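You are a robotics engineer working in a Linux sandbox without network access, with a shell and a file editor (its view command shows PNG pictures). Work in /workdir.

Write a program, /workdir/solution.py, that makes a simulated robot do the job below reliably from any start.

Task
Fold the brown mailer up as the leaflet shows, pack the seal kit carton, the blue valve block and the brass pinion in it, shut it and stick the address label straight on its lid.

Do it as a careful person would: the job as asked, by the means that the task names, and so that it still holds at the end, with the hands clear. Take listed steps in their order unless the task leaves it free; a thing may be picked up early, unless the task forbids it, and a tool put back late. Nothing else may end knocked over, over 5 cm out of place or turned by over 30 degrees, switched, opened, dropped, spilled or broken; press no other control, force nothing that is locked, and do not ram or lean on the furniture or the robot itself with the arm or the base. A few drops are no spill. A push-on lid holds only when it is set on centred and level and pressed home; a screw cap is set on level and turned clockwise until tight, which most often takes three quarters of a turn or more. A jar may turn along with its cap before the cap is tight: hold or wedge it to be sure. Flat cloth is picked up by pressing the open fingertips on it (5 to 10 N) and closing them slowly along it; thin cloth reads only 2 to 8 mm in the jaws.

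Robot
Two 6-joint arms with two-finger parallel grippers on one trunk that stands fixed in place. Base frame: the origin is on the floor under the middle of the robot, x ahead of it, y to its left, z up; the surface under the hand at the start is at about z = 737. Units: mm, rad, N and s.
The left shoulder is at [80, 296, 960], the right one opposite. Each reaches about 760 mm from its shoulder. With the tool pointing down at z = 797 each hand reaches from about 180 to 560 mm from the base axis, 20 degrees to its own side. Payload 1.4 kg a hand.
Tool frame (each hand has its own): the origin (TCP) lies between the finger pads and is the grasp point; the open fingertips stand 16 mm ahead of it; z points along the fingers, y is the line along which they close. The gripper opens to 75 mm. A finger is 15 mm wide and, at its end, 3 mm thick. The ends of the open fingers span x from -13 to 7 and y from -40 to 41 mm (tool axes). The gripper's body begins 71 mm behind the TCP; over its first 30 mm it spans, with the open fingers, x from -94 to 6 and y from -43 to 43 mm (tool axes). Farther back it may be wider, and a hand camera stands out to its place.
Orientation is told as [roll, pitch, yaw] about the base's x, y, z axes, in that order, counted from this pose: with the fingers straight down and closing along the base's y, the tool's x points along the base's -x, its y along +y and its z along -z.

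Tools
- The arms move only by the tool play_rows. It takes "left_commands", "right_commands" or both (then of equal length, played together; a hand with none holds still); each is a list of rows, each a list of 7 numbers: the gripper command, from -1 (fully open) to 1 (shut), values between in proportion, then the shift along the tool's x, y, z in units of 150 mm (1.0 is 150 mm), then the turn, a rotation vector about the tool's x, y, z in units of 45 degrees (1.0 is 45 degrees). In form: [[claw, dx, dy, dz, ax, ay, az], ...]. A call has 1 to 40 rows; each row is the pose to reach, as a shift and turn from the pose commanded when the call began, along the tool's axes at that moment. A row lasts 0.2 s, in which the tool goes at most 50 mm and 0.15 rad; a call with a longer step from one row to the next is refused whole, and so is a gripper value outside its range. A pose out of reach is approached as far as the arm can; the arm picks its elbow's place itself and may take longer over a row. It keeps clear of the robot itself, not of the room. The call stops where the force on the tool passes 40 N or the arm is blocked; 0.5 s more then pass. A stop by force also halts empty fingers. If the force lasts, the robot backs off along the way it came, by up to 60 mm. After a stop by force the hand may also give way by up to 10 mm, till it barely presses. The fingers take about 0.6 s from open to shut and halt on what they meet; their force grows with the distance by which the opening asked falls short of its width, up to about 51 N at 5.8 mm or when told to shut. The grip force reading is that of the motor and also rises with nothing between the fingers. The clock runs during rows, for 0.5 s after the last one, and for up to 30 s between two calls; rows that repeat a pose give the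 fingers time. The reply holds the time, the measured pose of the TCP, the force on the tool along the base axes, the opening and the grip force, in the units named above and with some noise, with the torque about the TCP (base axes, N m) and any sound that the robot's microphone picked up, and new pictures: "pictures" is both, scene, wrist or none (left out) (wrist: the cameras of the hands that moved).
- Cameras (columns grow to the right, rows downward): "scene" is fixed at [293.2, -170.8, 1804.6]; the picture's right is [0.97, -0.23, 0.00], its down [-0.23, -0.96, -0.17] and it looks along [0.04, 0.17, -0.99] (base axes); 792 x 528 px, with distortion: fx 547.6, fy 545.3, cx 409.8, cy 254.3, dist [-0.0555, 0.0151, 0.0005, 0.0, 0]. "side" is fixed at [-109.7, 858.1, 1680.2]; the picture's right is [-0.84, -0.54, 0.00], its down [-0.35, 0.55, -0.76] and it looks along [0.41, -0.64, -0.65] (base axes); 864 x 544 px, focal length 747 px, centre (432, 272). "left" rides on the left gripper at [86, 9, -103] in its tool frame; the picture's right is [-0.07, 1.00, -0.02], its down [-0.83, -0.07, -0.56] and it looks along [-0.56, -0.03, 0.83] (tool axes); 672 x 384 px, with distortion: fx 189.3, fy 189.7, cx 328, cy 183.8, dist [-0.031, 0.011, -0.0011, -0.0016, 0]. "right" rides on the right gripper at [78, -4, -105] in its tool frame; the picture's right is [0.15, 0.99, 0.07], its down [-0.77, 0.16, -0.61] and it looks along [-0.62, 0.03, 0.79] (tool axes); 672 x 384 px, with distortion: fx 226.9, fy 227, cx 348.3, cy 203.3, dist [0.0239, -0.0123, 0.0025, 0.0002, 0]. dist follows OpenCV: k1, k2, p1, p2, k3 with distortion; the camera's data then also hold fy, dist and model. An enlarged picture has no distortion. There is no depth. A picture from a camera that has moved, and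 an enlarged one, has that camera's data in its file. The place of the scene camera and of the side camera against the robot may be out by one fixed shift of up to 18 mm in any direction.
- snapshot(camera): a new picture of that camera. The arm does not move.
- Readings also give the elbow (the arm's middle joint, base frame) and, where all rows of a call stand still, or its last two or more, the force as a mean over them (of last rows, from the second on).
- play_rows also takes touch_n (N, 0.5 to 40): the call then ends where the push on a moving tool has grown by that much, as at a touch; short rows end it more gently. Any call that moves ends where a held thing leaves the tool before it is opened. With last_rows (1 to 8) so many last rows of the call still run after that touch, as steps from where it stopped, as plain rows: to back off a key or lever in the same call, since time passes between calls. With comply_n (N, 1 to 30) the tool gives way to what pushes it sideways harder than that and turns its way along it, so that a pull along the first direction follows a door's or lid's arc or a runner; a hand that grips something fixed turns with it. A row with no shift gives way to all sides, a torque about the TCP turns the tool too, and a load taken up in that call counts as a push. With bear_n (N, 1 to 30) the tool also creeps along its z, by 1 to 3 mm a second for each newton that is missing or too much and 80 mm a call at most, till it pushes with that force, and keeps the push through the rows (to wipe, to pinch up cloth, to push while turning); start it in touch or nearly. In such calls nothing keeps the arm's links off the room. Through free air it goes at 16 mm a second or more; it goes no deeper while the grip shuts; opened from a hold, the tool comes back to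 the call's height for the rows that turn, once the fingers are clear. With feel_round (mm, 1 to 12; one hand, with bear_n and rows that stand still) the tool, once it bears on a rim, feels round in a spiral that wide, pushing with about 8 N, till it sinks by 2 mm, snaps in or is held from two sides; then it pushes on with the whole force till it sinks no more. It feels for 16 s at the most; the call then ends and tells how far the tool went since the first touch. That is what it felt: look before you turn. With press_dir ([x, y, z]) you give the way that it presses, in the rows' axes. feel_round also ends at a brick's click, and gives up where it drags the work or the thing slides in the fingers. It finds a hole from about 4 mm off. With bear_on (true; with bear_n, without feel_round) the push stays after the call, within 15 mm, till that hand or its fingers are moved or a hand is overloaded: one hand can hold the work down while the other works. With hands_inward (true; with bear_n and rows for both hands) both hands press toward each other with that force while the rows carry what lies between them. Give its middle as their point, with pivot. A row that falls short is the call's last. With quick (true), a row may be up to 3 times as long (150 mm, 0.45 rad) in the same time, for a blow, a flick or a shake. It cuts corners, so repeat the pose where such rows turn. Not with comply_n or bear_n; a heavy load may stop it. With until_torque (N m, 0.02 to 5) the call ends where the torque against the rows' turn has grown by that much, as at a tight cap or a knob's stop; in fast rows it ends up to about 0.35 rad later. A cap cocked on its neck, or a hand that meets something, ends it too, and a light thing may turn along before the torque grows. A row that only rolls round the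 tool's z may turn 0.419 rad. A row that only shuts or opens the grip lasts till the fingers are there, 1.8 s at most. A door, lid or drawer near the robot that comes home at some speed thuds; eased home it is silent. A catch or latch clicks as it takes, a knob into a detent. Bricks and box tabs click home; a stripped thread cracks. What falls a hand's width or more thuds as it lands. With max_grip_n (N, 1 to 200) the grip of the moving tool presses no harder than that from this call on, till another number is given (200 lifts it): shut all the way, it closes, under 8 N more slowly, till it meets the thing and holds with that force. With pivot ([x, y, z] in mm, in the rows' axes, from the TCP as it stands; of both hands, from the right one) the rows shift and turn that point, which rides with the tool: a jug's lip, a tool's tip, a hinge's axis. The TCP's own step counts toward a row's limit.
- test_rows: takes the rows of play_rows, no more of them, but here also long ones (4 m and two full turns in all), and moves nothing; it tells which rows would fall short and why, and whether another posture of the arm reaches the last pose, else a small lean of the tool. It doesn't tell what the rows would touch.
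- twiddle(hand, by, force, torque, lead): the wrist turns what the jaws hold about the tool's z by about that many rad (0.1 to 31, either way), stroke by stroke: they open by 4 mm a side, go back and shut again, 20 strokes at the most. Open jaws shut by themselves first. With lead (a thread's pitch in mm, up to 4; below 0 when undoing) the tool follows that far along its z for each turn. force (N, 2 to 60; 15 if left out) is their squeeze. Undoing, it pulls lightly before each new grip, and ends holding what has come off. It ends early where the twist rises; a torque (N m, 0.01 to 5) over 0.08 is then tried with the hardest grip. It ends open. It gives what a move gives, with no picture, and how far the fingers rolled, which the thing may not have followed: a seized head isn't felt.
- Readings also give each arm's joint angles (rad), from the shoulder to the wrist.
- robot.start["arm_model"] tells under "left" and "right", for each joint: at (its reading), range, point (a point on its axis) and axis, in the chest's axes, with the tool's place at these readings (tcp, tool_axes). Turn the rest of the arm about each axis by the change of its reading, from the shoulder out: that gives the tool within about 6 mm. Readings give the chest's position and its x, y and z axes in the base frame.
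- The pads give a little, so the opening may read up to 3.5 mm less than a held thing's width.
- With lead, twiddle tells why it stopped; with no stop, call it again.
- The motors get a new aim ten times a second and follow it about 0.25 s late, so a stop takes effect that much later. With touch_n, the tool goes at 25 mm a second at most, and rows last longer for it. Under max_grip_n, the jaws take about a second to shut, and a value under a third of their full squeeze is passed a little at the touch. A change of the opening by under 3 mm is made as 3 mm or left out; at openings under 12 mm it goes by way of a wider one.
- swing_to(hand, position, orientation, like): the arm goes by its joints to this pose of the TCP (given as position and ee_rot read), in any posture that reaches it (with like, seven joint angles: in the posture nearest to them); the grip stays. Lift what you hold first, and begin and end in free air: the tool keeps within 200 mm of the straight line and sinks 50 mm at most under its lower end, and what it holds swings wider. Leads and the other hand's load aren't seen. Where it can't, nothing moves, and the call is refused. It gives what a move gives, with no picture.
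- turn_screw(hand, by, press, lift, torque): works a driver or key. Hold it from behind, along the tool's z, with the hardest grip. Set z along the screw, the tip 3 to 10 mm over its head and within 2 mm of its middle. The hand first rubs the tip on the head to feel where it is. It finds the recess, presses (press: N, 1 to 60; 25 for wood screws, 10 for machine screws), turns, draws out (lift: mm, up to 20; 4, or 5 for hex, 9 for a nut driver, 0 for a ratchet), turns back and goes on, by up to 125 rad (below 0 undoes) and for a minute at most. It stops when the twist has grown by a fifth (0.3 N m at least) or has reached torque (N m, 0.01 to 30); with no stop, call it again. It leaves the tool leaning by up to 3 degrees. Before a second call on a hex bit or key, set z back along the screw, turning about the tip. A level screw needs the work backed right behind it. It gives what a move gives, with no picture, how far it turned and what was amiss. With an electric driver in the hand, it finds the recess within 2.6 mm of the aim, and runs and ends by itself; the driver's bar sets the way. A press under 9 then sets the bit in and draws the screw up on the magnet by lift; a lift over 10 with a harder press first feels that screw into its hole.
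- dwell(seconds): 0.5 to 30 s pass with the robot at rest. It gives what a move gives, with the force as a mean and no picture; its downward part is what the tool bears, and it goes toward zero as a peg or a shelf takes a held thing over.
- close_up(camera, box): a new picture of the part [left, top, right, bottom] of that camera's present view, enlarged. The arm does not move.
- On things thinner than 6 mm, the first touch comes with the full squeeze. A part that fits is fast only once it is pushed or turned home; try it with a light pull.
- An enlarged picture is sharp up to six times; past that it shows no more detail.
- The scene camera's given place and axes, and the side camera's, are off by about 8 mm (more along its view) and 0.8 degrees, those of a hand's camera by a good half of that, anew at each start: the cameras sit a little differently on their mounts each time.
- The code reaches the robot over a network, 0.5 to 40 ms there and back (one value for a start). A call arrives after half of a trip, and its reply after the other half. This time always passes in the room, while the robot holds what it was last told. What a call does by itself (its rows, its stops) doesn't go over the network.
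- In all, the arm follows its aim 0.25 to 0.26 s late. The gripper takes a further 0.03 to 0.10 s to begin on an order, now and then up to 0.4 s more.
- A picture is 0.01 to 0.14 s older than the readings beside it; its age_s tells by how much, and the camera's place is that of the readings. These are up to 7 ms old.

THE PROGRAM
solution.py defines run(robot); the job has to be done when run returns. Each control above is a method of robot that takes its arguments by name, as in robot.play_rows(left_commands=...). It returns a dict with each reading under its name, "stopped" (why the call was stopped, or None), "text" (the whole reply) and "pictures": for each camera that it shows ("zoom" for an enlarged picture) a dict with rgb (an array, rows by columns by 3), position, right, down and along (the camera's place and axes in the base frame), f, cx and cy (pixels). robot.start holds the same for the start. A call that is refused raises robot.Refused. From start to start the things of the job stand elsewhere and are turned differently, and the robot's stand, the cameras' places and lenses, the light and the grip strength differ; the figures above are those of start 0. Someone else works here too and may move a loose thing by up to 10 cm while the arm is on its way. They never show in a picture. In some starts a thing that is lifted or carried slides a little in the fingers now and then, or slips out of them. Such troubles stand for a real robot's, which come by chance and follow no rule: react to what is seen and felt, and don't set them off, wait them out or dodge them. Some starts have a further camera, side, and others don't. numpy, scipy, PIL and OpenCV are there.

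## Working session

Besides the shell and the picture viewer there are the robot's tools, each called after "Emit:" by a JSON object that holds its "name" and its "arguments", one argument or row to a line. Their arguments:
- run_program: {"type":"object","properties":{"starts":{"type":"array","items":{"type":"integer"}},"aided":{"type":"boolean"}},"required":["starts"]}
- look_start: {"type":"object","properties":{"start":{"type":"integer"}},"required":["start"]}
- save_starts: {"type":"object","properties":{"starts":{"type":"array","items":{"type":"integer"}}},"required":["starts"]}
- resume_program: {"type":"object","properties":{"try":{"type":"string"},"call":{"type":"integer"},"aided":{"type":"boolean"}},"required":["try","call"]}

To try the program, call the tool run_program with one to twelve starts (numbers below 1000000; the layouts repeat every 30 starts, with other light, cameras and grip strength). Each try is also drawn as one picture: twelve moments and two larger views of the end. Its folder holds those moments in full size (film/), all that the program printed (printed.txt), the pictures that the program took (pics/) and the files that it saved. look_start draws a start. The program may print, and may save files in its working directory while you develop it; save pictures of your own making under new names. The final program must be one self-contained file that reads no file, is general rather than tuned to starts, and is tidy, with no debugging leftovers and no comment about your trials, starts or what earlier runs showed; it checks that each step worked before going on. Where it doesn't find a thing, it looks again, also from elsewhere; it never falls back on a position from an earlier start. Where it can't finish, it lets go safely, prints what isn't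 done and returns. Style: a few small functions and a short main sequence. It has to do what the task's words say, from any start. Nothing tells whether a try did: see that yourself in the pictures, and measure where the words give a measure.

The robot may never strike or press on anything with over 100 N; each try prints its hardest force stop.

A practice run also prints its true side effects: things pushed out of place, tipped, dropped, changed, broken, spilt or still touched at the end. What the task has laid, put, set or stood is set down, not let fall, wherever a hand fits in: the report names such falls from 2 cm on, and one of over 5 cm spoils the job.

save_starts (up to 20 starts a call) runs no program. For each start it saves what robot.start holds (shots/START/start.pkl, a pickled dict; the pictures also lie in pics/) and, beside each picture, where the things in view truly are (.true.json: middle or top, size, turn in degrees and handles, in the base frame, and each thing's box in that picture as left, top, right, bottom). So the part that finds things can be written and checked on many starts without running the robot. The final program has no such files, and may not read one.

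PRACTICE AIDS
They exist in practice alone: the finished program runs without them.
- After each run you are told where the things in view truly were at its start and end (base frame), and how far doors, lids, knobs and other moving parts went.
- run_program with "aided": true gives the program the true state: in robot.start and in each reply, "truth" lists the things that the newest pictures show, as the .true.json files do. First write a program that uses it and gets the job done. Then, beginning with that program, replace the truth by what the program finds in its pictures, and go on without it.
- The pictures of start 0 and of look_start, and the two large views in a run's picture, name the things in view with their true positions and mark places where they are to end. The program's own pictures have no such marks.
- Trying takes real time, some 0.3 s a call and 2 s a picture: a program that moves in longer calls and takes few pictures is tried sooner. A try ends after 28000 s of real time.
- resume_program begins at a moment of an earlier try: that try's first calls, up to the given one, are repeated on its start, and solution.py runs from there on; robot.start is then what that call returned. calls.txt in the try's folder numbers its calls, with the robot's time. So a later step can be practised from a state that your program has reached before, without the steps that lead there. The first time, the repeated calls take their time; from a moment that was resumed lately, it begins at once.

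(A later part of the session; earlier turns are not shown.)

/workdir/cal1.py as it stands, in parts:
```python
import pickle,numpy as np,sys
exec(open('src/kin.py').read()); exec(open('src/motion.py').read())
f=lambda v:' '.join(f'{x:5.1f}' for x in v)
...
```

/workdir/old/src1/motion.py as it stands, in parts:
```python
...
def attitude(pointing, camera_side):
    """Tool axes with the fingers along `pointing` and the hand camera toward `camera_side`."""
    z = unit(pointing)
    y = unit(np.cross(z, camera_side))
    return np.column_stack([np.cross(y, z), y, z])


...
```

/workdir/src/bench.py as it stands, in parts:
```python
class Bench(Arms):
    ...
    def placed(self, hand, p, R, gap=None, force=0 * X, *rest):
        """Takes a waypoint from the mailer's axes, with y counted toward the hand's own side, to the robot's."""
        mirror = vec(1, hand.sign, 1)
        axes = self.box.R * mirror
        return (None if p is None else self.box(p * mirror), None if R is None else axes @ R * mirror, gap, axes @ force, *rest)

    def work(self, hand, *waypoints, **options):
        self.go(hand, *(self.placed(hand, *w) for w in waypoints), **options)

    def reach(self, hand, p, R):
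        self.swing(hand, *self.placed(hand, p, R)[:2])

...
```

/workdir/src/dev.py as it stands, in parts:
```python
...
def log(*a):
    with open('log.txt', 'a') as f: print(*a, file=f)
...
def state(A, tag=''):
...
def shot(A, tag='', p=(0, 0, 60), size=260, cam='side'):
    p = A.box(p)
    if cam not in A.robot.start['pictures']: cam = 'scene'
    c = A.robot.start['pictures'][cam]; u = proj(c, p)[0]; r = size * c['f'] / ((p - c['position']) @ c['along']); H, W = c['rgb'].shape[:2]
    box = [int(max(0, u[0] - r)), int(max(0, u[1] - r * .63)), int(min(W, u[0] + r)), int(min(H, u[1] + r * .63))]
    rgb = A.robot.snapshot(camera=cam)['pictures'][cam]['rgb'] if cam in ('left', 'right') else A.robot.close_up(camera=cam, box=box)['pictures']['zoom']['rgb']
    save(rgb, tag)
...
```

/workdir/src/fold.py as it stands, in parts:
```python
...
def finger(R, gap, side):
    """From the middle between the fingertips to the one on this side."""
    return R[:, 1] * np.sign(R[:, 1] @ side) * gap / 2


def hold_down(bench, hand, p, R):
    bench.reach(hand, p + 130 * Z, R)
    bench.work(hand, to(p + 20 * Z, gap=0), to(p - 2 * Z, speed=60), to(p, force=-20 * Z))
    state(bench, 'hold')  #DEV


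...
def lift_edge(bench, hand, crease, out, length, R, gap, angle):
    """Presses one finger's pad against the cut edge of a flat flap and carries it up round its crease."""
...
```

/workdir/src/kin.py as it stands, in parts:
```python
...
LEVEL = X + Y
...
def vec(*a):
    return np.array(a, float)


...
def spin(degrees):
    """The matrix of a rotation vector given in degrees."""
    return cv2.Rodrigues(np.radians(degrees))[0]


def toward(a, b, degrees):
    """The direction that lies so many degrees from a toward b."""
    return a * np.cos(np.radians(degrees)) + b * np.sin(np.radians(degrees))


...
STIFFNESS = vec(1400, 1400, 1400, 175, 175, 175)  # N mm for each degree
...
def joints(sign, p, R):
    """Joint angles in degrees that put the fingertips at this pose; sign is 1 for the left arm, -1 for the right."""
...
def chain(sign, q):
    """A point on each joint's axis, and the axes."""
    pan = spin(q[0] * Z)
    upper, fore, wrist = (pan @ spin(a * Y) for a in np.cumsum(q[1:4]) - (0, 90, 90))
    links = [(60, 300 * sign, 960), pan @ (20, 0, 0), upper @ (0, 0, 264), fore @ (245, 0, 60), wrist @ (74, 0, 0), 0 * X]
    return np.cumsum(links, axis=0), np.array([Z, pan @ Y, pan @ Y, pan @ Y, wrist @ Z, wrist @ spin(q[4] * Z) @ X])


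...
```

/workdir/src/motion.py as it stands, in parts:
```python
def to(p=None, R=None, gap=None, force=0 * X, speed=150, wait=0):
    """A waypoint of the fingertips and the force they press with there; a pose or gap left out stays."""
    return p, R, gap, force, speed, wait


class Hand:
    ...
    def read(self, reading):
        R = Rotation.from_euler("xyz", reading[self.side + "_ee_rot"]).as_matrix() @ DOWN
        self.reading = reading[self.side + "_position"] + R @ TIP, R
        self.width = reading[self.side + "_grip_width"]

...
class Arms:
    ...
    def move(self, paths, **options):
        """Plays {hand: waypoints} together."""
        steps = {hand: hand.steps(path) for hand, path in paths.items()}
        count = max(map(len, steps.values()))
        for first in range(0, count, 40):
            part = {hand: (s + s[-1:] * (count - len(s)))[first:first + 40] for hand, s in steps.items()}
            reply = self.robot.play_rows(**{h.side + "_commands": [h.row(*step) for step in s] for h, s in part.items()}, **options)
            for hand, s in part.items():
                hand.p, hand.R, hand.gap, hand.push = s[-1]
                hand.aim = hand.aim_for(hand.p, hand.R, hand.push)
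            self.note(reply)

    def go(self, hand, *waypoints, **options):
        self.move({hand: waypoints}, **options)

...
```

```bash
cd /workdir && cat src/bench.py src/find.py src/fold.py src/dev.py exp/a.py exp/t.py
```

```text
class Bench(Arms):
    """The arms together with the cameras and with what is known of the mailer."""

    def __init__(self, robot):
        super().__init__(robot)
        self.box, self.scene_error = None, np.zeros(6)

    def view(self, hand):
        reply = self.robot.snapshot(camera=hand.side)
        return View(reply["pictures"][hand.side], hand.error, hand)

    def overview(self, middle=None, radius=None):
        """The scene camera's picture: all of it, or enlarged around a place."""
        if middle is None:
            return View(self.robot.snapshot(camera="scene")["pictures"]["scene"], self.scene_error)
        whole = View(self.robot.start["pictures"]["scene"], self.scene_error)
        ring = whole.pixels(middle + radius * np.array([toward(X, Y, a) for a in range(0, 360, 20)]))
        part = np.clip([ring.min(0), ring.max(0)], 0, whole.light.shape[::-1]).astype(int)
        return View(self.robot.close_up(camera="scene", box=part.ravel().tolist())["pictures"]["zoom"], self.scene_error)

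    def placed(self, hand, p, R, gap=None, force=0 * X, *rest):
        """Takes a waypoint from the mailer's axes, with y counted toward the hand's own side, to the robot's."""
        mirror = vec(1, hand.sign, 1)
        axes = self.box.R * mirror
        return (None if p is None else self.box(p * mirror), None if R is None else axes @ R * mirror, gap, axes @ force, *rest)

    def work(self, hand, *waypoints, **options):
        self.go(hand, *(self.placed(hand, *w) for w in waypoints), **options)

    def reach(self, hand, p, R):
        self.swing(hand, *self.placed(hand, p, R)[:2])

    def where(self, hand):
        return self.box.local(hand.at) * (1, hand.sign, 1)


# ---------------------------------------------------------------- setting up

def calibrate(bench):
    """Learns where the hands and the cameras truly are, from pictures of the flat blank."""
    looks = [((0, 60, 120), (0, 0, -1), (-1, 1, 0)), ((40, 190, 50), (0, -0.1, -1), -X), ((0, 120, 60), (0, -1.2, -1), -X),
             ((60, 60, 50), (0.6, -0.3, -1), -X), ((20, 40, 50), (0.6, -0.4, -1), Y), ((-90, 70, 50), (0, 0, -1), Y),
             ((-60, 200, 100), (0, 0, -1), (-1, 1, 0))]
    views = {hand: [] for hand in bench.hands}
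    for hand in bench.hands:
        bench.go(hand, to(gap=75))
        for p, pointing, camera_side in looks:
            bench.reach(hand, p, attitude(pointing, camera_side))
            views[hand].append(bench.view(hand))
        park(bench, hand)
    unknowns = [(bench.box.pose, (30, 30, 10, 5)), (bench.scene_error, SCENE_SPREAD)] + [(hand.error, ARM_SPREAD) for hand in views]
    everything = sum(views.values(), [bench.overview(bench.box(90, 0, 0), 330)])
    n = align(everything, bench.box, unknowns, 40, [match_fingertips(v) for v in views.values()])
    log('cal', n, bench.box.pose)  #DEV


def park(bench, hand):
    bench.swing(hand, vec(250, 420 * hand.sign, 940), DOWN)


# ---------------------------------------------------------------- folding

def finger(R, gap, side):
    """From the middle between the fingertips to the one on this side."""
    return R[:, 1] * np.sign(R[:, 1] @ side) * gap / 2


def hold_down(bench, hand, p, R):
    bench.reach(hand, p + 130 * Z, R)
    bench.work(hand, to(p + 20 * Z, gap=0), to(p - 2 * Z, speed=60), to(p, force=-20 * Z))
    state(bench, 'hold')  #DEV


def let_go(bench, hand):
    p = bench.where(hand)
    bench.work(hand, to(p), to(p + 130 * Z))


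def lift_edge(bench, hand, crease, out, length, R, gap, angle):
    """Presses one finger's pad against the cut edge of a flat flap and carries it up round its crease."""
    pivot = crease - finger(R, gap, out)
    beside = pivot + (length + 8) * out
    bench.work(hand, to(beside + 25 * Z, R, gap), to(beside - 2 * Z, speed=60), to(beside, force=-5 * Z))
    state(bench, 'down')  #DEV
    bench.work(hand, to(pivot + length * out, force=-7 * out - 4 * Z, speed=40))
    log('   edge', ((bench.where(hand) - pivot) @ out - length).round(1), (bench.where(hand) - pivot)[2].round(1))  #DEV
    bench.work(hand, *(to(pivot + length * toward(out, Z, a), force=-7 * toward(out, Z, a - 10), speed=50)
                       for a in np.arange(angle, 0, -9)[::-1]))
    state(bench, 'lift')  #DEV


def raise_front(bench):
    hand, crease, R = bench.left, vec(-66.5, 55, 0), attitude((0.2, 0, -1), Y)
    hold_down(bench, bench.right, vec(30, 70, 3), attitude((0, -0.5, -1), (-1, 0.3, 0)))
    bench.reach(hand, crease + 110 * Z, R)
    lift_edge(bench, hand, crease, -X, 72, R, 50, 55)
    pivot = crease - finger(R, 50, -X)
    bench.work(hand, to(pivot + 58 * toward(-X, Z, 65)),
               *(to(pivot + 52 * toward(-X, Z, a) + 3 * Z, force=3 * toward(Z, X, a), speed=70) for a in (85, 105, 125, 140, 152)), to(wait=2))
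    state(bench, 'over')  #DEV
    bench.work(hand, *(to(pivot + 54 * toward(-X, Z, a)) for a in (130, 105, 80, 60)), to(pivot + (-25, 0, 130)))
    let_go(bench, bench.right)


def raise_back(bench):
    hand, R = bench.right, attitude((0, -0.2, -1), -X)
    bench.reach(hand, vec(90, 190, 100), R)
    hold_down(bench, bench.left, vec(20, 20, 3), attitude((0.5, -0.4, -1), (-1, 1, 0)))
    lift_edge(bench, hand, vec(103, 105, 0), Y, 61.6, R, 50, 55)
    upright = attitude((-0.1, 0, -1), -X)
    bench.work(hand, to((106, 97, 50)), to((110, 88, 45), upright, 36), to((110, 105, 44), gap=0, speed=40), to(wait=0.6), max_grip_n=12)
    state(bench, 'pinch'); shot(bench, 'pinch')  #DEV
    for a in range(15, 91, 15):
        bench.work(hand, to((66.5, 105, 0) + 61.5 * toward(X, Z, 45 + a), attitude((-0.1 + a / 150, 0, -1), -X), force=4 * toward(Z, -X, 45 + a), speed=60))
        state(bench, a)  #DEV
    bench.work(hand, to(force=-15 * Z))
    shot(bench, 'held')  #DEV
    let_go(bench, bench.left)


def lean_lid(bench):
    hand, R = bench.left, attitude((1, -0.2, -0.8), (-1, 1, 0))
    bench.work(hand, to((30, 60, 170), R))
    for a in (20, 40, 60, 75):
        bench.work(hand, to((66.5, 60, 74) + 100 * toward(Z, X, a)))
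        state(bench, a)  #DEV
    shot(bench, 'lean')  #DEV
    bench.work(hand, to(wait=2), to((100, 60, 170)), to((20, 100, 170)))


import time, json, pickle, base64
np.set_printoptions(precision=1, suppress=True, linewidth=200)
TRUTH = {}; LAST = {}; CAMS = {}; NPIC = [0]; CALLS = [0]; REPLY = [None]; SOUNDS = []
def log(*a):
    with open('log.txt', 'a') as f: print(*a, file=f)
def short(n): return ''.join(w[0] for w in n.replace('brown mailer ', '').split()).upper()
class Spy:
    def __init__(s, robot):
        s.robot, s.start, s.Refused = robot, robot.start, robot.Refused; s.see(robot.start)
    def see(s, r):
        TRUTH.update({t['name']: t for t in r.get('truth', [])})
        if 't' in r: REPLY[0] = r
        SOUNDS.extend(l for l in r.get('text', '').split('\n') if 'sound' in l.lower() or 'click' in l or 'thud' in l)
        return r
    def __getattr__(s, n):
        def call(**k):
            r = getattr(s.robot, n)(**k); CALLS[0] += 1
            return s.see(r)
        return call
def true_box():
    m = TRUTH['brown mailer']
    return Mailer(m['centre'][0], m['centre'][1], m['centre'][2] - 1.5, m['yaw'] + 90)
def state(A, tag=''):
    m = TRUTH.get('brown mailer', {})
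    loc = A.box.local if A.box else (lambda p: p)
    f = lambda v: ','.join(f'{x:.0f}' for x in v)
    items = {h.side[0]: f"({f(loc(h.at))} e {f(loc(h.p)-loc(h.at))} w{h.width:.0f} F{','.join(f'{x:.1f}' for x in (h.force@A.box.R if A.box else h.force))})" for h in A.hands}
    for h in A.hands:
        if np.abs(h.at - LAST.get(h.side, 0)).max() < 1.5 and np.abs(h.p - LAST.get(h.side + 'p', 0)).max() < .1: del items[h.side[0]]
        else: LAST[h.side] = h.at; LAST[h.side + 'p'] = h.p
    if m:
        now = np.r_[m['centre'], m['yaw'] + 90, m['tilt']]
        if np.abs(now - LAST.get('m', 0)).max() > 1.5: items['box'] = f(now); LAST['m'] = now
    items.update({short(n): round(t['now']) for n, t in sorted(TRUTH.items()) if 'now' in t and abs(t['now'] - LAST.get(short(n), 0)) > 1.5})
    log(f"[{tag}] {REPLY[0].get('t'):.0f}", ' '.join(f'{k}={v}' for k, v in items.items()), *SOUNDS); SOUNDS.clear()
    LAST.update(items)
def proj(c, P):
    d = np.atleast_2d(P) - c['position']; z = d @ c['along']
    return np.c_[c['cx'] + c['f'] * (d @ c['right']) / z, c['cy'] + c['f'] * (d @ c['down']) / z]
def shot(A, tag='', p=(0, 0, 60), size=260, cam='side'):
    p = A.box(p)
    if cam not in A.robot.start['pictures']: cam = 'scene'
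    c = A.robot.start['pictures'][cam]; u = proj(c, p)[0]; r = size * c['f'] / ((p - c['position']) @ c['along']); H, W = c['rgb'].shape[:2]
    box = [int(max(0, u[0] - r)), int(max(0, u[1] - r * .63)), int(min(W, u[0] + r)), int(min(H, u[1] + r * .63))]
    rgb = A.robot.snapshot(camera=cam)['pictures'][cam]['rgb'] if cam in ('left', 'right') else A.robot.close_up(camera=cam, box=box)['pictures']['zoom']['rgb']
    save(rgb, tag)
def save(rgb, tag=''):
    im = np.ascontiguousarray(rgb[:, :, ::-1]); NPIC[0] += 1
    cv2.putText(im, tag, (5, 50), 0, 0.9, (0, 0, 255), 2)
    cv2.imwrite(f's{NPIC[0]:02d}.jpg', im)
def overlay(view, thing, tag=''):
    im = view.data['rgb'].copy()
    for c, _ in thing.faces():
        P = np.vstack([np.linspace(a, b, 12) for a, b in zip(c, np.roll(c, -1, 0))])
        cv2.polylines(im, [(view.pixels(P) * 16).astype(np.int32)], True, (255, 0, 0), 1, cv2.LINE_AA, 4)
    save(im, tag)
def checkpoint(A, name):
    cams = {k: dict(c, rgb=c['rgb'].shape) for k, c in A.robot.start['pictures'].items()}
    pickle.dump(dict(call=CALLS[0], hands=[h.__dict__ for h in A.hands], box=A.box and A.box.__dict__, se=A.scene_error, cams=cams, truth=TRUTH), open(f'ck_{name}.pkl', 'wb'))
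    log(f'== {name} call {CALLS[0]}')
def run(robot):
    import traceback
    robot = Spy(robot); A = Bench(robot); names = [n for n, _ in STAGES]; first = 0
    if RESUME:
        d = pickle.loads(base64.b64decode(RESUME[1])); first = names.index(RESUME[0]); CALLS[0] = d['call']
        for h, s in zip(A.hands, d['hands']): h.__dict__.update(s)
        if d['box']: A.box = Mailer(); A.box.__dict__.update(d['box'])
        A.scene_error = d['se']; TRUTH.update(d['truth'])
        robot.start = dict(robot.start, pictures={k: dict(c, rgb=np.zeros(c['rgb'], np.uint8)) for k, c in d['cams'].items()})
    try:
        for name, step in STAGES[first:]:
            checkpoint(A, name)
            if name == STOP: break
            step(A); state(A, name + ' done')
    except Exception as e:
        log('EXC', repr(e)[:300], [f'{f.name}:{f.lineno}' for f in traceback.extract_tb(e.__traceback__)][1:]); state(A, 'exc')
        log(*[l for l in REPLY[0]['text'].split('\n') if 'reach' in l]); shot(A, 'exc')

def drag(A):
    G=Mailer(WORK[0],WORK[1],0,WORK[2]); A.box=B=true_box(); G.pose[2]=B.pose[2]
    for h in A.hands: A.swing(h,B(0,140*h.sign,120),attitude(-Z,vec(-1,h.sign,0)))
    A.move({h:[to(B(0,140*h.sign,20),gap=0),to(B(0,140*h.sign,0),speed=60),to(force=-4*Z)] for h in A.hands})
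    goal={h:G(B.local(h.at)) for h in A.hands}
    for k in range(3):
        A.move({h:[to(h.p+(goal[h]-h.at)*[1,1,0],force=-4*Z,speed=60)] for h in A.hands})
    A.move({h:[to(h.at),to(h.at+100*Z)] for h in A.hands}); park(A,A.right); A.box=true_box()
WORK=(360,0,-8)
STAGES=[('drag',drag),('cal',calibrate),('front',raise_front),('back',raise_back),('lean',lean_lid),('end',lambda A:0)]

def test(A):
    hand, R = A.right, attitude((0, -0.2, -1), -X)
    A.reach(hand, vec(90, 190, 100), R)
    hold_down(A, A.left, vec(40, 10, 3), attitude((0.5, -0.6, -1), (-1, 1, 0)))
    lift_edge(A, hand, vec(103, 105, 0), Y, 61.6, R, 50, 80)
    A.work(hand,to((103,110,85)),to((108,185,65)));state(A,'rel')
    c=vec(110,105,1.5); T=lambda a:attitude(-toward(Y,Z,a),-X)
    A.work(hand,to(c+85*toward(Y,Z,33),T(40),30),to(c+38*toward(Y,Z,33),speed=60),to(gap=0,wait=.6)); state(A,'pinch')
    for a in (50,70,90):
        A.work(hand,to(c+38*toward(Y,Z,a),T(a))); state(A,a)
    shot(A,'pinch',cam='right')
    F=0
    for a in range(8, 91, 8):
        r=np.hypot(43.5,38); b=41+a; t=toward(Z,-X,b)
        A.work(hand, to((66.5, 105, 1.5) + r * toward(X, Z, b), attitude(toward(-Z,X,a*.6), -X), force=F*t, speed=60))
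        state(A, a); F=np.clip((hand.force@A.box.R)@t,0,15)
    shot(A,'up');shot(A,'up',cam='right')
STAGES=[('front',test),('end',lambda A:0)]
```

View /workdir/start0/pics/000_side.png

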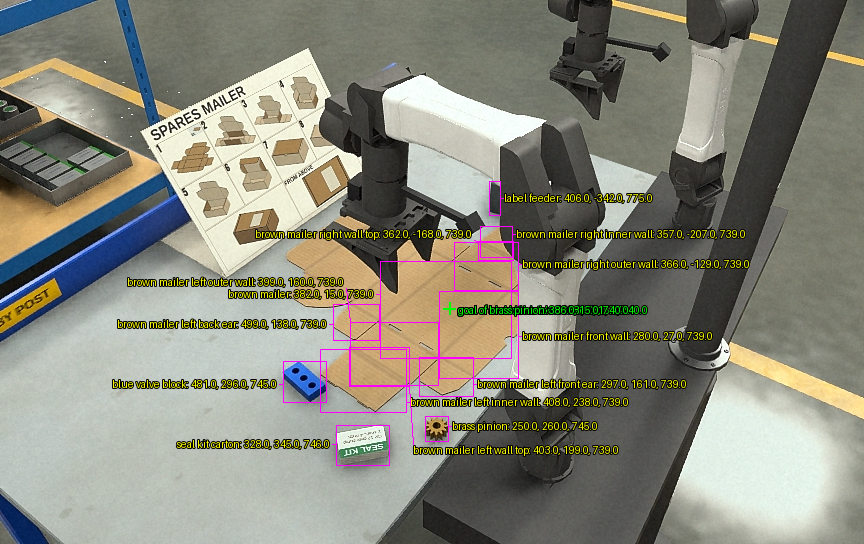

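```bash
cd /workdir && ls pics runs | head -100; cat geo.py dry.py; cat shots/0/pics/*scene*.true.json | head -c 5000
```

```text
pics:
m.png
m0.png
m1.png
m2.png
rect.png

runs:
003_start0
004_start0
005_start22
006_start0
007_start0
008_start0
009_start0
010_start0
011_start0
012_start0
013_start0
014_start0
015_start0
016_start0
016_start3
017_start0
017_start2
017_start3
017_start7
018_start0
018_start3
019_start0
020_start0
exec(open('/workdir/src/kin.py').read())
from scipy.spatial import cKDTree
def boxpts(lo,hi,s=6):
    g=[np.linspace(a,b,max(2,int((b-a)/s)+2)) for a,b in zip(lo,hi)]
    P=np.stack(np.meshgrid(*g,indexing='ij'),-1).reshape(-1,3)
    return P[(np.isclose(P,lo)|np.isclose(P,hi)).any(1)]
def cyl(a,b,r,s=8):
    w=unit(b-a); u=unit(np.cross(w,[.3,.5,.8])); v=np.cross(w,u); n=int(2*np.pi*r/s)
    ring=np.array([np.cos(t)*u+np.sin(t)*v for t in np.arange(n)*2*np.pi/n])
    return np.vstack([a+(b-a)*t+r*ring for t in np.linspace(0,1,int(np.linalg.norm(b-a)/s)+2)]+[e+r*k*ring[::2] for e in (a,b) for k in (.3,.65)])
def fingers(gap,d0=0):
    P=[]
    for d in np.r_[0:30:3,30:83:4]:
        if d<d0: continue
        x0=np.interp(d,[0,50,60,68,82],[-7,-54,-70,-96,-96]); t=np.interp(d,[0,28,72,82],[2,7,26,26])
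        for x in np.linspace(x0,6,int((6-x0)/5)+2):
            for y in ((0,t/2,t) if x in(x0,6) else (0,t)): P+=[[x,s*(gap/2+y),16-d] for s in(1,-1)]
    return np.array(P)
BODY=np.vstack([boxpts([-96,-44,-91],[6,44,-66]),boxpts([-96,-16,-112],[-74,16,-90]),cyl(vec(-44,0,-90),vec(-44,0,-196),30),
   cyl(vec(-14,0,-127),vec(80,0,-122),6,6),vec(94,0,-120)+boxpts([-12]*3,[12]*3)@spin(38*Y).T])
_f={}
def hand(p,R,gap,d0=0):
    g=round(gap),d0
    if g not in _f: _f[g]=np.vstack([fingers(*g),BODY])-TIP
    return p+_f[g]@R.T
def arm(s,p,R,gap=0,d0=0):
    q=joints(s,p,R)
    P,A=chain(s,q); j5=P[4]; j4=P[3]; f=unit(P[3]-P[2]); up=np.cross(f,A[1])
    return np.vstack([hand(p,R,gap,d0),cyl(j5+A[4]*25,j5+A[4]*94,34),cyl(j5+A[4]*58,j4+A[4]*40,26),cyl(j4-A[1]*36,j4+A[1]*36,32),cyl(j4,P[2]+up*55+f*40,33,12),cyl(P[2]-A[1]*48,P[2]+A[1]*48,38,12),cyl(P[1],P[2],36,14)])
def armdist(a,b): return cKDTree(a).query(b,distance_upper_bound=60)[0].min()
def boxdist(a,lo,hi): return np.linalg.norm(np.maximum(0,np.maximum(np.array(lo)-a,a-np.array(hi))),axis=1).min()
def bodydist(a): return boxdist(a,[-100,-390,760],[143,390,853])
def facedist(a,corners,normal):
    e=np.roll(corners,-1,0)-corners; inw=unit(np.cross(normal,e)); inw*=np.sign(((corners.mean(0)-corners)*inw).sum(1))[:,None]
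    out=np.maximum(0,-(a@inw.T-(corners*inw).sum(1)).min(1))
    return np.hypot(out,(a-corners[0])@normal).min()
"""Kinematic dry run of solution.py against a saved start (no physics): dry.py START [x y heading]"""
import sys,pickle,json,glob,os,runpy,traceback,numpy as np
exec(open('/workdir/geo.py').read())
SG={'left':1,'right':-1}
class Mock:
    class Refused(Exception): pass
    def __init__(s,n,box=None):
        s.start=pickle.load(open(f'/workdir/shots/{n}/start.pkl','rb'))
        s.start['truth']=json.load(open(f'/workdir/shots/{n}/pics/000_scene.true.json'))['things']
        if box: s.start['truth'][0]['centre'][:2]=box[:2]; s.start['truth'][0]['yaw']=box[2]-90
        s.pose={h:(np.array(s.start[h+'_position']),Rotation.from_euler('xyz',s.start[h+'_ee_rot']).as_matrix()@DOWN) for h in SG}
        s.t=0; s.n=0; s.said={}; s.gap={h:75 for h in SG}; s.z=s.start['truth'][0]['centre'][2]
    def say(s,h,kind,v):
        key=(h,kind,' '.join(f'{f.name}:{f.lineno}' for f in traceback.extract_stack() if 'solution' in f.filename and f.name not in('go','move','work','call','run','swing','reach','<lambda>')))
        s.said[key]=min(v,s.said.get(key,99))
    def check(s,h):
        tip=lambda h:(SG[h],s.pose[h][0]+s.pose[h][1]@TIP,s.pose[h][1])
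        l=leeway(*tip(h))
        if l<2:
            q=joints(*tip(h)); s.say(h,'far' if q[2]<26 else f'J{np.minimum(q-JOINT_RANGE[:,0],JOINT_RANGE[:,1]-q).argmin()+1}',l)
        a=arm(*tip(h),s.gap[h]); o='left' if h=='right' else 'right'
        if bodydist(a)<10: s.say(h,'BODY',bodydist(a))
        if np.linalg.norm(s.pose[h][0]-s.pose[o][0])<380:
            d=armdist(a,arm(*tip(o),s.gap[o]))
            if d<14: s.say(h,'ARMS',d)
    def reply(s):
        r=dict(s.start); r['t']=round(s.t,1); s.n+=1
        for h in SG:
            r[h+'_position']=s.pose[h][0].tolist(); r[h+'_ee_rot']=Rotation.from_matrix(s.pose[h][1]@DOWN).as_euler('xyz').tolist(); r[h+'_grip_width']=s.gap[h]
        r['pictures']=dict(r['pictures'],zoom=r['pictures']['side']); return r
    def swing_to(s,hand,position,orientation,**k):
        s.pose[hand]=(np.array(position),Rotation.from_euler('xyz',orientation).as_matrix()@DOWN); s.check(hand); s.t+=1.2; return s.reply()
    def play_rows(s,**k):
        p0=dict(s.pose); hs=[h for h in SG if h+'_commands' in k]
        for i in range(len(k[hs[0]+'_commands'])):
            for h in hs:
                r=np.array(k[h+'_commands'][i]); p,R=p0[h]; new=(p+R@r[1:4]*150,R@spin(r[4:]*45))
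                if np.linalg.norm(new[0]-s.pose[h][0])>50: s.say(h,'step',0)
                if Rotation.from_matrix(new[1].T@s.pose[h][1]).magnitude()>.15: s.say(h,'turnstep',0)
                s.pose[h]=new; s.gap[h]=(1-r[0])*37.5
            for h in hs: s.check(h)
            s.t+=.2
        s.t+=.5; return s.reply()
    def __getattr__(s,n): return lambda **k: s.reply()
os.makedirs('/tmp/dry',exist_ok=True); os.chdir('/tmp/dry'); os.system('rm -f /tmp/dry/*')
G={}; exec(compile(open('/workdir/solution.py').read(),'solution.py','exec'),G)
box=[float(x) for x in sys.argv[2:5]] or list(G.get('WORK',[]))
m=Mock(int(sys.argv[1]),box)
G.update(RESUME=None,align=lambda *a,**k:9999,match_fingertips=lambda v:0,DRY=True,WORK=box)
if os.path.exists('/workdir/drypatch.py'): exec(open('/workdir/drypatch.py').read(),G)
G['run'](m)
for k,v in m.said.items(): print('!!',*k,round(v))
print('dry: t',round(m.t),'calls',m.n); os.system('grep EXC log.txt')
{"time_s": 0.0, "things": [{"name": "brown mailer", "centre": [382.0, 15.0, 739.0], "size": [216.0, 133.0, 3.0], "yaw": -96.0, "tilt": 0, "foot_top_z": [737.0, 740.0], "box": [398, 184, 479, 299]}, {"name": "seal kit carton", "centre": [328.0, 345.0, 746.0], "size": [71.0, 46.0, 17.0], "yaw": 45.0, "tilt": 0, "foot_top_z": [737.0, 754.0], "box": [355, 76, 389, 115]}, {"name": "brown mailer inside", "top": [386.0, 15.0, 740.0], "size": [172.0, 106.0], "yaw": -96.0}, {"name": "blue valve block", "centre": [481.0, 296.0, 745.0], "size": [71.0, 34.0, 16.0], "yaw": -13.0, "tilt": 0, "foot_top_z": [737.0, 754.0], "box": [434, 91, 469, 110]}, {"name": "brass pinion", "centre": [250.0, 260.0, 745.0], "size": [35.0, 35.0, 16.0], "yaw": 61.0, "tilt": 0, "foot_top_z": [737.0, 753.0], "box": [337, 130, 355, 149]}, {"name": "address label", "centre":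 [371.0, -345.0, 812.0], "size": [64.0, 96.0, 0.0], "yaw": -84.0, "tilt": 0, "foot_top_z": [811.0, 813.0], "box": [450, 403, 514, 457]}, {"name": "label feeder", "centre": [406.0, -342.0, 775.0], "size": [120.0, 118.0, 75.0], "yaw": -84.0, "tilt": 0, "foot_top_z": [737.0, 812.0], "box": [459, 377, 544, 463]}, {"name": "brown mailer left front ear", "centre": [297.0, 161.0, 739.0], "handles": [[303.0, 185.0, 739.0]], "moves": "turns", "axis": [0.99, -0.11, 0.0], "pivot": [291.0, 131.0, 739.0], "now": -0.0, "shut_open": [90.0, 0.0], "box": [362, 164, 397, 197]}, {"name": "brown mailer left inner wall", "centre": [408.0, 238.0, 739.0], "handles": [[411.0, 266.0, 739.0]], "moves": "turns", "axis": [0.99, -0.11, 0.0], "pivot": [404.0, 202.0, 739.0], "now": 0.0, "shut_open": [90.0, 0.0], "box": [392, 114, 457, 154]}, {"name": "brown mailer left wall top", "centre": [403.0, 199.0, 739.0], "moves": "turns", "axis": [0.99, -0.11, 0.0], "pivot": [403.0, 196.0, 739.0], "now": 0.0, "shut_open": [90.0, 0.0], "box": [395, 147, 457, 157]}, {"name": "brown mailer left outer wall", "centre": [399.0, 160.0, 739.0], "moves": "turns", "axis": [0.99, -0.11, 0.0], "pivot": [395.0, 123.0, 739.0], "now": 0.0, "shut_open": [90.0, 0.0], "box": [393, 149, 464, 192]}, {"name": "brown mailer right inner wall", "centre": [357.0, -207.0, 739.0], "handles": [[354.0, -235.0, 739.0]], "moves": "turns", "axis": [-0.99, 0.11, 0.0], "pivot": [361.0, -171.0, 739.0], "now": 0.0, "shut_open": [90.0, 0.0], "box": [417, 331, 487, 377]}, {"name": "brown mailer right wall top", "centre": [362.0, -168.0, 739.0], "moves": "turns", "axis": [-0.99, 0.11, 0.0], "pivot": [362.0, -165.0, 739.0], "now": 0.0, "shut_open": [90.0, 0.0], "box": [417, 328, 483, 339]}, {"name": "brown mailer front wall", "centre": [280.0, 27.0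, 739.0], "moves": "turns", "axis": [0.11, 0.99, 0.0], "pivot": [316.0, 23.0, 739.0], "now": 0.0, "shut_open": [90.0, 0.0], "box": [362, 193, 411, 301]}, {"name": "brown mailer left back ear", "centre": [499.0, 138.0, 739.0], "handles": [[497.0, 163.0, 739.0]], "moves": "turns", "axis": [0.99, -0.11, 0.0], "pivot": [497.0, 108.0, 739.0], "now": 0.0, "shut_open": [90.0, 0.0], "box": [461, 154, 499, 186]}, {"name": "brown mailer right outer wall", "centre": [366.0, -129.0, 739.0], "moves": "turns", "axis": [-0.99, 0.11, 0.0], "pivot": [370.0, -92.0, 739.0], "now": -0.0, "shut_open": [90.0, 0.0], "box": [410, 290, 485, 337]}]}
```

```bash
cd /workdir && python3 - <<'E'
s=open('src/motion.py').read()
s=s.replace('''        steps = {hand: hand.steps(path) for hand, path in paths.items()}
        count''','''        self.play({hand: hand.steps(path) for hand, path in paths.items()}, **options)

    def play(self, steps, **options):
        count''')
open('src/motion.py','w').write(s)
s=open('src/bench.py').read()
s=s.replace('''        self.go(hand, *(self.placed(hand, *w) for w in waypoints), **options)
''','''        """Plays such waypoints. If the other hand holds the mailer down, it braces against this one's push."""
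        steps, other = {hand: hand.steps(self.placed(hand, *w) for w in waypoints)}, self.other(hand)
        if other.push[2] < -10:
            steps[other] = [(other.p, other.R, other.gap, other.push * Z - 0.8 * force * LEVEL) for *_, force in steps[hand]]
        self.play(steps, **options)

    def other(self, hand):
        return self.right if hand is self.left else self.left
''')
open('src/bench.py','w').write(s)
E
cat > exp/t.py <<'E'

def test(A):
    hand, crease, R = A.left, vec(-66.5, 35, 0), attitude((0.2, 0, -1), Y)
    hold_down(A, A.right, vec(50, -15, 3), attitude((0, -0.5, -1), (-1, 0.6, 0)))
    A.reach(hand, crease + (-50,0,110), R)
    out=-X; gap=40; length=72
    pivot = crease - finger(R, gap, out)
    beside = pivot + (length + 8) * out
    A.work(hand, to(beside + 25 * Z, R, gap), to(beside - 2 * Z, speed=60), to(beside, force=-5 * Z)); state(A,'down')
    A.work(hand, to(pivot + length * out, force=-7 * out - 4 * Z, speed=40)); state(A,'edge'); shot(A,'edge',cam='left')
    A.work(hand, to(pivot + length * out, force=-14 * out - 3 * Z, speed=40)); state(A,'edge')
    for a in (4,8,14,20,30,40,50):
        A.work(hand, to(pivot + length * toward(out, Z, a), force=-14 * toward(out, Z, a - 10), speed=50)); state(A,a)
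        if a in(8,30): shot(A,str(a),cam='left')
    A.work(hand,to(pivot + 58 * toward(-X, Z, 65))); state(A,'in')
    for a in (85, 105, 125, 140, 152):
        A.work(hand, to(pivot + 52 * toward(-X, Z, a) + 3 * Z, force=3 * toward(Z, X, a), speed=70)); state(A,a)
    shot(A,'over')
STAGES=[('front',test),('end',lambda A:0)]
E
./mk exp/t.py from=018_start0:front
```

```text
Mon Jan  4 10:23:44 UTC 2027
resume 018_start0 call 41
```

Emit:
{"name": "resume_program", "arguments": {
  "try": "018_start0",
  "call": 41,
  "aided": true
}}

```text
start 0: the program ran to its end; ended at 51 s after 20 calls; force stops 0; side effects: sp box is still touched; picture: runs/021_start0/film.png
truly, at the start (base frame, mm): brown mailer middle [382.0, 15.0, 739.0], turned -96.0 degrees; seal kit carton middle [328.0, 345.0, 746.0], turned 45.0 degrees; brown mailer inside top [386.0, 15.0, 740.0], turned -96.0 degrees; blue valve block middle [481.0, 296.0, 745.0], turned -13.0 degrees; brass pinion middle [250.0, 260.0, 745.0], turned 61.0 degrees; address label middle [371.0, -345.0, 812.0], turned -84.0 degrees; label feeder middle [406.0, -342.0, 775.0], turned -84.0 degrees; brown mailer left front ear middle [297.0, 161.0, 739.0], turned to -0.0 degrees (shut 90.0, open 0.0); brown mailer left inner wall middle [408.0, 238.0, 739.0], turned to 0.0 degrees (shut 90.0, open 0.0); brown mailer left wall top middle [403.0, 199.0, 739.0], turned to 0.0 degrees (shut 90.0, open 0.0); brown mailer left outer wall middle [399.0, 160.0, 739.0], turned to 0.0 degrees (shut 90.0, open 0.0); brown mailer right inner wall middle [357.0, -207.0, 739.0], turned to 0.0 degrees (shut 90.0, open 0.0); brown mailer right wall top middle [362.0, -168.0, 739.0], turned to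 0.0 degrees (shut 90.0, open 0.0); brown mailer front wall middle [280.0, 27.0, 739.0], turned to 0.0 degrees (shut 90.0, open 0.0); brown mailer left back ear middle [499.0, 138.0, 739.0], turned to 0.0 degrees (shut 90.0, open 0.0); brown mailer right outer wall middle [366.0, -129.0, 739.0], turned to -0.0 degrees (shut 90.0, open 0.0)
truly, at the end (base frame, mm): brown mailer middle [353.0, 0.0, 739.0], turned -98.0 degrees; seal kit carton middle [328.0, 345.0, 746.0], turned 45.0 degrees; brown mailer inside top [357.0, -1.0, 740.0], turned -98.0 degrees; blue valve block middle [481.0, 296.0, 745.0], turned -13.0 degrees; brass pinion middle [250.0, 260.0, 745.0], turned 61.0 degrees; address label middle [371.0, -345.0, 812.0], turned -84.0 degrees; brown mailer back wall middle [455.0, -14.0, 739.0], turned to 0.0 degrees (shut 90.0, open 0.0); brown mailer front wall middle [251.0, 13.0, 739.0], turned to 0.1 degrees (shut 90.0, open 0.0); brown mailer left outer wall middle [372.0, 144.0, 739.0], turned to 0.0 degrees (shut 90.0, open 0.0); brown mailer left back ear middle [472.0, 120.0, 739.0], turned to 0.0 degrees (shut 90.0, open 0.0); brown mailer right back ear middle [436.0, -147.0, 739.0], turned to 0.0 degrees (shut 90.0, open 0.0); brown mailer left front ear middle [270.0, 147.0, 739.0], turned to 0.0 degrees (shut 90.0, open 0.0); brown mailer right outer wall middle [334.0, -144.0, 739.0], turned to 0.0 degrees (shut 90.0, open 0.0); brown mailer lid middle [556.0, -27.0, 739.0], turned to -0.0 degrees (shut 90.0, open 0.0); brown mailer left wall top middle [377.0, 183.0, 739.0], turned to 0.0 degrees (shut 90.0, open 0.0); brown mailer right wall top middle [329.0, -183.0, 739.0], turned to 0.1 degrees (shut 90.0, open 0.0)
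truly, parts that move: brown mailer left front ear turns from 90 (shut) to 0 (open) degrees: -0 at the start, -0 to -0 on the way, 0 at the end; brown mailer left inner wall turns from 90 (shut) to 0 (open) degrees: 0 at the start, 0 to 0 on the way, -0 at the end; brown mailer left wall top turns from 90 (shut) to 0 (open) degrees: 0 at the start, 0 to 0 on the way, 0 at the end; brown mailer left outer wall turns from 90 (shut) to 0 (open) degrees: 0 at the start, 0 to 0 on the way, 0 at the end; brown mailer right inner wall turns from 90 (shut) to 0 (open) degrees: 0 at the start, 0 to 0 on the way, -0 at the end; brown mailer right wall top turns from 90 (shut) to 0 (open) degrees: 0 at the start, 0 to 0.1 on the way, 0.1 at the end; brown mailer front wall turns from 90 (shut) to 0 (open) degrees: 0 at the start, 0 to 15 on the way, 0.1 at the end; brown mailer left back ear turns from 90 (shut) to 0 (open) degrees: 0 at the start, 0 to 0 on the way, 0 at the end
```

```bash
cd /workdir && ./last 1 2 672
```

```text
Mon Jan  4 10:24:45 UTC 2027
== runs/021_start0
== front call 41
[hold] 36 l=(-172,404,201 e -9,-7,0 w75 F0.3,-0.2,1.4) r=(49,12,-1 e 1,3,4 w0 F-0.1,0.3,-18.8) box=366,1,739,-8,0
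[down] 39 l=(-130,36,2 e 3,-1,2 w40 F0.3,0.2,-4.2)
[edge] 40 l=(-117,33,3 e -2,2,1 w40 F5.6,0.6,-1.9) r=(42,12,-3 e 8,3,6 w0 F-5.3,-0.0,-18.2)
[edge] 42 l=(-115,31,3 e -3,4,1 w41 F12.7,0.8,-1.3) r=(39,12,-3 e 11,3,6 w0 F-10.6,-0.4,-18.3)
[4] 42 l=(-115,30,9 e -4,5,-0 w41 F13.2,0.4,2.1) FW=5
[8] 43 l=(-115,31,11 e -3,4,3 w41 F12.6,0.3,3.3)
[14] 44 l=(-114,31,18 e -3,4,4 w41 F12.3,0.5,2.7) FW=12
[20] 45 l=(-113,31,22 e -2,4,7 w41 F11.7,0.4,3.1) FW=15
[30] 46 l=(-46,14,55 e -64,21,-15 w40 F0.7,-0.3,2.5) r=(31,9,-3 e 19,6,6 w0 F-9.4,0.1,-19.1) box=359,1,739,-8,0 FW=0
[40] 47 l=(-43,18,63 e -59,17,-13 w40 F-0.6,-0.2,1.1) r=(26,7,-4 e 24,8,7 w0 F-8.3,-0.1,-19.3) box=353,0,739,-8,0
[50] 48 l=(-45,20,64 e -48,15,-5 w40 F-0.4,-0.0,0.2)
[in] 49 l=(-72,35,58 e 1,-0,-2 w40 F-0.1,-0.0,-0.9) r=(33,7,-2 e 17,8,5 w0 F1.0,0.2,-19.9)
[85] 50 l=(-33,29,67 e -18,6,-8 w40 F0.7,0.2,-0.8) r=(31,8,-2 e 19,7,5 w0 F-1.2,0.2,-19.8)
EXC Failed('a pose was out of reach') ['test:632', 'work:433', 'play:194', 'note:173']
[exc] 51 l=(-32,28,67 e 0,0,0 w40 F0.0,0.0,0.0) r=(31,8,-2 e 0,0,0 w0 F0.0,0.0,0.0)
left hand out of reach, approached as far as the arm can: row 1 (row 1: the arm would meet the other arm; short by 7.0 mm and 0.0 rad)
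```

View /workdir/pics/m.png

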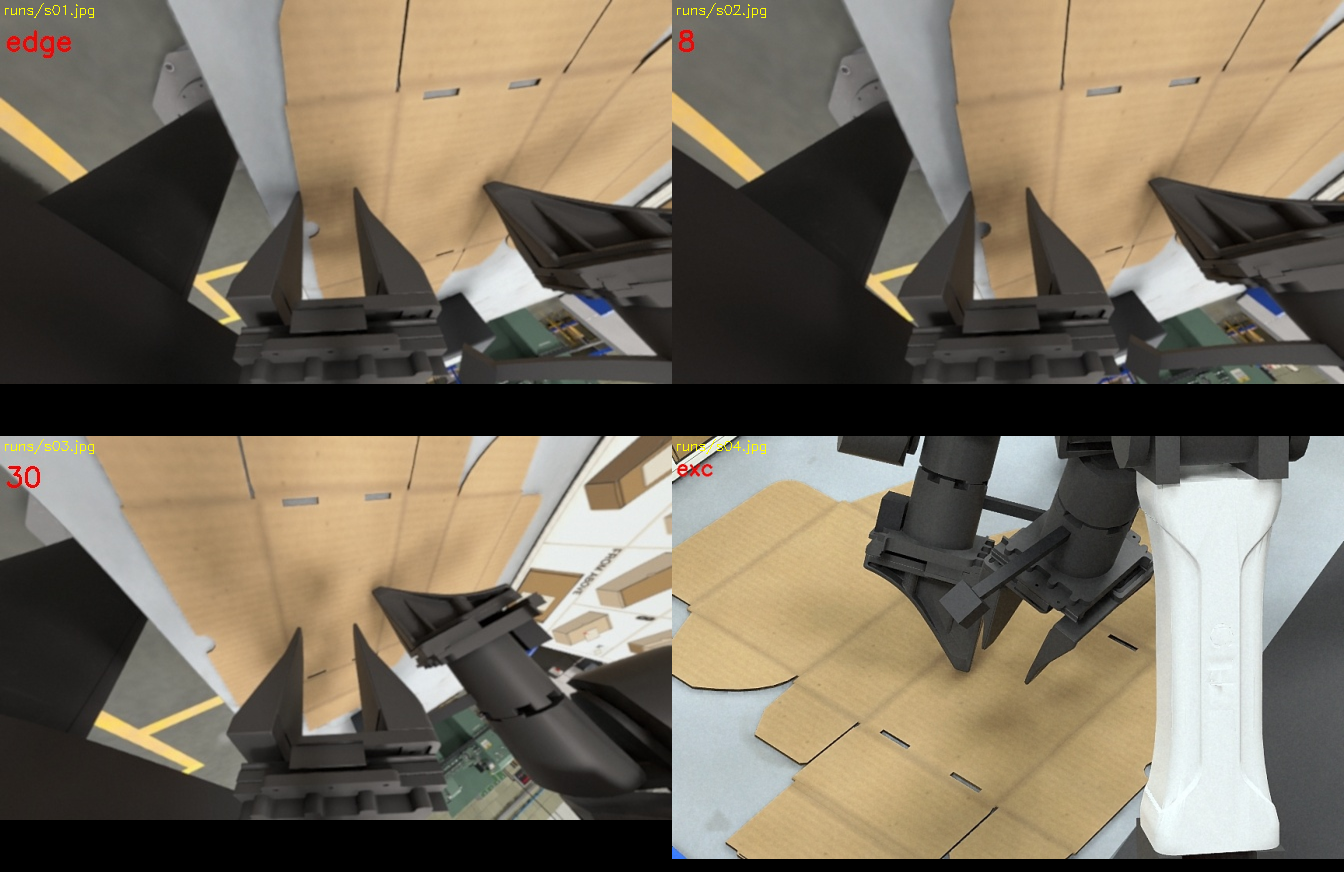

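```bash
cd /workdir && cat > exp/t.py <<'E'

def test(A):
    hand, crease, R = A.left, vec(-66.5, 60, 0), attitude((0.1, -0.1, -1), Y)
    hold_down(A, A.right, vec(45, 30, 3), attitude((0, -0.5, -1), (-1, 1, 0)))
    A.reach(hand, crease + (-50,0,110), R)
    out=-X; gap=40; length=72; F=15
    pivot = crease - finger(R, gap, out)
    beside = pivot + (length + 8) * out
    for top in (40,):
        A.work(hand, to(beside + 25 * Z, R, gap), to(beside - 2 * Z, speed=60), to(beside, force=-5 * Z)); state(A,'down')
        A.work(hand, to(pivot + length * out, force=-F * out - 4 * Z, speed=100)); state(A,'edge')
        A.work(hand, *(to(pivot + length * toward(out, Z, a), force=-F * toward(out, Z, a)+(2+a*.12)*toward(Z,-out,a), speed=150) for a in range(10,top+1,10))); state(A,top)
    for a in (50,60,70):
        A.work(hand, to(pivot + length * toward(out, Z, a), force=-F * toward(out, Z, a)+(2+a*.08)*toward(Z,-out,a))); state(A,a)
    shot(A,'over')
STAGES=[('front',test),('end',lambda A:0)]
E
./mk exp/t.py from=018_start0:front
```

```text
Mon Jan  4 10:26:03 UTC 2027
resume 018_start0 call 41
```

Emit:
{"name": "resume_program", "arguments": {
  "try": "018_start0",
  "call": 41,
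  "aided": true
}}

```text
start 0: the program ran to its end; ended at 41 s after 6 calls; force stops 1, the hardest at 40 N; side effects: sp box is still touched; picture: runs/022_start0/film.png
truly, at the start (base frame, mm): brown mailer middle [382.0, 15.0, 739.0], turned -96.0 degrees; seal kit carton middle [328.0, 345.0, 746.0], turned 45.0 degrees; brown mailer inside top [386.0, 15.0, 740.0], turned -96.0 degrees; blue valve block middle [481.0, 296.0, 745.0], turned -13.0 degrees; brass pinion middle [250.0, 260.0, 745.0], turned 61.0 degrees; address label middle [371.0, -345.0, 812.0], turned -84.0 degrees; label feeder middle [406.0, -342.0, 775.0], turned -84.0 degrees; brown mailer left front ear middle [297.0, 161.0, 739.0], turned to -0.0 degrees (shut 90.0, open 0.0); brown mailer left inner wall middle [408.0, 238.0, 739.0], turned to 0.0 degrees (shut 90.0, open 0.0); brown mailer left wall top middle [403.0, 199.0, 739.0], turned to 0.0 degrees (shut 90.0, open 0.0); brown mailer left outer wall middle [399.0, 160.0, 739.0], turned to 0.0 degrees (shut 90.0, open 0.0); brown mailer right inner wall middle [357.0, -207.0, 739.0], turned to 0.0 degrees (shut 90.0, open 0.0); brown mailer right wall top middle [362.0, -168.0, 739.0], turned to 0.0 degrees (shut 90.0, open 0.0); brown mailer front wall middle [280.0, 27.0, 739.0], turned to 0.0 degrees (shut 90.0, open 0.0); brown mailer left back ear middle [499.0, 138.0, 739.0], turned to 0.0 degrees (shut 90.0, open 0.0); brown mailer right outer wall middle [366.0, -129.0, 739.0], turned to -0.0 degrees (shut 90.0, open 0.0)
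truly, at the end (base frame, mm): brown mailer middle [378.0, 2.0, 739.0], turned -105.0 degrees; seal kit carton middle [328.0, 345.0, 746.0], turned 45.0 degrees; brown mailer inside top [382.0, 1.0, 740.0], turned -105.0 degrees; blue valve block middle [481.0, 296.0, 745.0], turned -13.0 degrees; brass pinion middle [250.0, 260.0, 745.0], turned 61.0 degrees; address label middle [371.0, -345.0, 812.0], turned -84.0 degrees; brown mailer front wall middle [278.0, 28.0, 739.0], turned to 0.0 degrees (shut 90.0, open 0.0); brown mailer back wall middle [478.0, -24.0, 739.0], turned to -0.0 degrees (shut 90.0, open 0.0); brown mailer left front ear middle [314.0, 159.0, 739.0], turned to 0.4 degrees (shut 90.0, open 0.0); brown mailer right outer wall middle [341.0, -138.0, 739.0], turned to 0.0 degrees (shut 90.0, open 0.0); brown mailer right back ear middle [442.0, -154.0, 739.0], turned to 0.0 degrees (shut 90.0, open 0.0); brown mailer right wall top middle [331.0, -176.0, 739.0], turned to 0.0 degrees (shut 90.0, open 0.0); brown mailer left outer wall middle [415.0, 143.0, 739.0], turned to 0.0 degrees (shut 90.0, open 0.0); brown mailer right front ear middle [245.0, -103.0, 739.0], turned to 0.4 degrees (shut 90.0, open 0.0); brown mailer lid middle [576.0, -50.0, 739.0], turned to 0.0 degrees (shut 90.0, open 0.0); brown mailer left wall top middle [425.0, 181.0, 739.0], turned to 0.0 degrees (shut 90.0, open 0.0)
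truly, parts that move: brown mailer left front ear turns from 90 (shut) to 0 (open) degrees: -0 at the start, -0 to 0.4 on the way, 0.4 at the end; brown mailer left inner wall turns from 90 (shut) to 0 (open) degrees: 0 at the start, 0 to 0 on the way, -0 at the end; brown mailer left wall top turns from 90 (shut) to 0 (open) degrees: 0 at the start, 0 to 0 on the way, 0 at the end; brown mailer left outer wall turns from 90 (shut) to 0 (open) degrees: 0 at the start, 0 to 0 on the way, 0 at the end; brown mailer right inner wall turns from 90 (shut) to 0 (open) degrees: 0 at the start, 0 to 0 on the way, -0 at the end; brown mailer right wall top turns from 90 (shut) to 0 (open) degrees: 0 at the start, 0 to 0.1 on the way, 0 at the end; brown mailer front wall turns from 90 (shut) to 0 (open) degrees: 0 at the start, 0 to 0 on the way, 0 at the end; brown mailer left back ear turns from 90 (shut) to 0 (open) degrees: 0 at the start, 0 to 0 on the way, 0 at the end
```

```bash
cd /workdir && ./last 1 2 672
```

```text
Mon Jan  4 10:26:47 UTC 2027
== runs/022_start0
== front call 41
[hold] 35 l=(-172,404,201 e -9,-7,0 w75 F0.3,-0.2,1.4) r=(44,-32,-0 e 1,2,3 w0 F0.0,0.4,-18.9) box=366,1,739,-8,0
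[down] 39 l=(-128,62,0 e 2,-2,2 w40 F-0.1,0.0,-3.9)
EXC Failed('stopped in row 6 (right hand): the force on the tool passed its limit at 40 N (the readings are from after the stop); the commanded pose is now the measured one') ['test:626', 'work:433', 'play:194', 'note:173']
[exc] 41 l=(-95,54,8 e 0,0,0 w40 F0.0,0.0,0.0) r=(33,-29,4 e 0,0,0 w0 F0.0,0.0,0.0) box=378,2,739,-15,0
```

```bash
cd /workdir && cat >> src/dev.py <<'E'
def wrench(A, h, about):
    q = joints(h.sign, *h.reading); P, W = chain(h.sign, q)
    w = np.linalg.solve(np.c_[np.cross(W, h.reading[0] - P), W], (joints(h.sign, *h.aim) - q) * STIFFNESS)
    return w[:3] @ A.box.R, (w[3:] + np.cross(h.at - A.box(about), w[:3])) @ A.box.R
E
cat > exp/t.py <<'E'

def pinch(A):
    hand, R = A.right, attitude((0, -0.2, -1), -X)
    A.reach(hand, vec(90, 190, 100), R)
    hold_down(A, A.left, vec(45, 10, 3), attitude((0.5, -0.6, -1), (-1, 1, 0)))
    lift_edge(A, hand, vec(103, 105, 0), Y, 61.6, R, 50, 80)
    A.work(hand,to((103,110,85)),to((108,185,65)));state(A,'rel')
    c=vec(115,105,1.5); T=lambda a:attitude(-toward(toward(Y,Z,a),X,15),-X)
    A.work(hand,to(c+85*toward(Y,Z,33),T(40),30),to(c+38*toward(Y,Z,33),speed=60),to(gap=0,wait=.6)); state(A,'pinch')
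    for a in (50,70,90,80,70,80,90):
        A.work(hand,to(c+38*toward(Y,Z,a),T(a))); state(A,a); log('     ',*wrench(A,hand,(100,-105,1.5)))
def test(A):
    hand=A.right; F=0
    for a in (10,20,30,40,50,60,50,40,30,40,50,60):
        r=np.hypot(48.5,38); b=38+a; t=toward(Z,-X,b)
        A.work(hand, to((66.5, 105, 1.5) + r * toward(X, Z, b), attitude(toward(-Z,X,a-15), -X), speed=60))
        state(A, a); log('     ',*wrench(A,hand,(66.5,-105,1.5)))
    shot(A,'up')
    W=spin(-60*Y)
    for e in (70,50,30,10,-10,-30):
        A.work(hand,to((66.5,105,1.5)+W@(48.5*X+38*toward(Y,Z,e)),W@attitude(-toward(toward(Y,Z,e),X,15),-X))); state(A,f'e{e}')
    shot(A,'up')
STAGES=[('front',pinch),('test',test),('end',lambda A:0)]
E
./mk exp/t.py from=018_start0:front
```

```text
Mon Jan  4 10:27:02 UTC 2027
resume 018_start0 call 41
```

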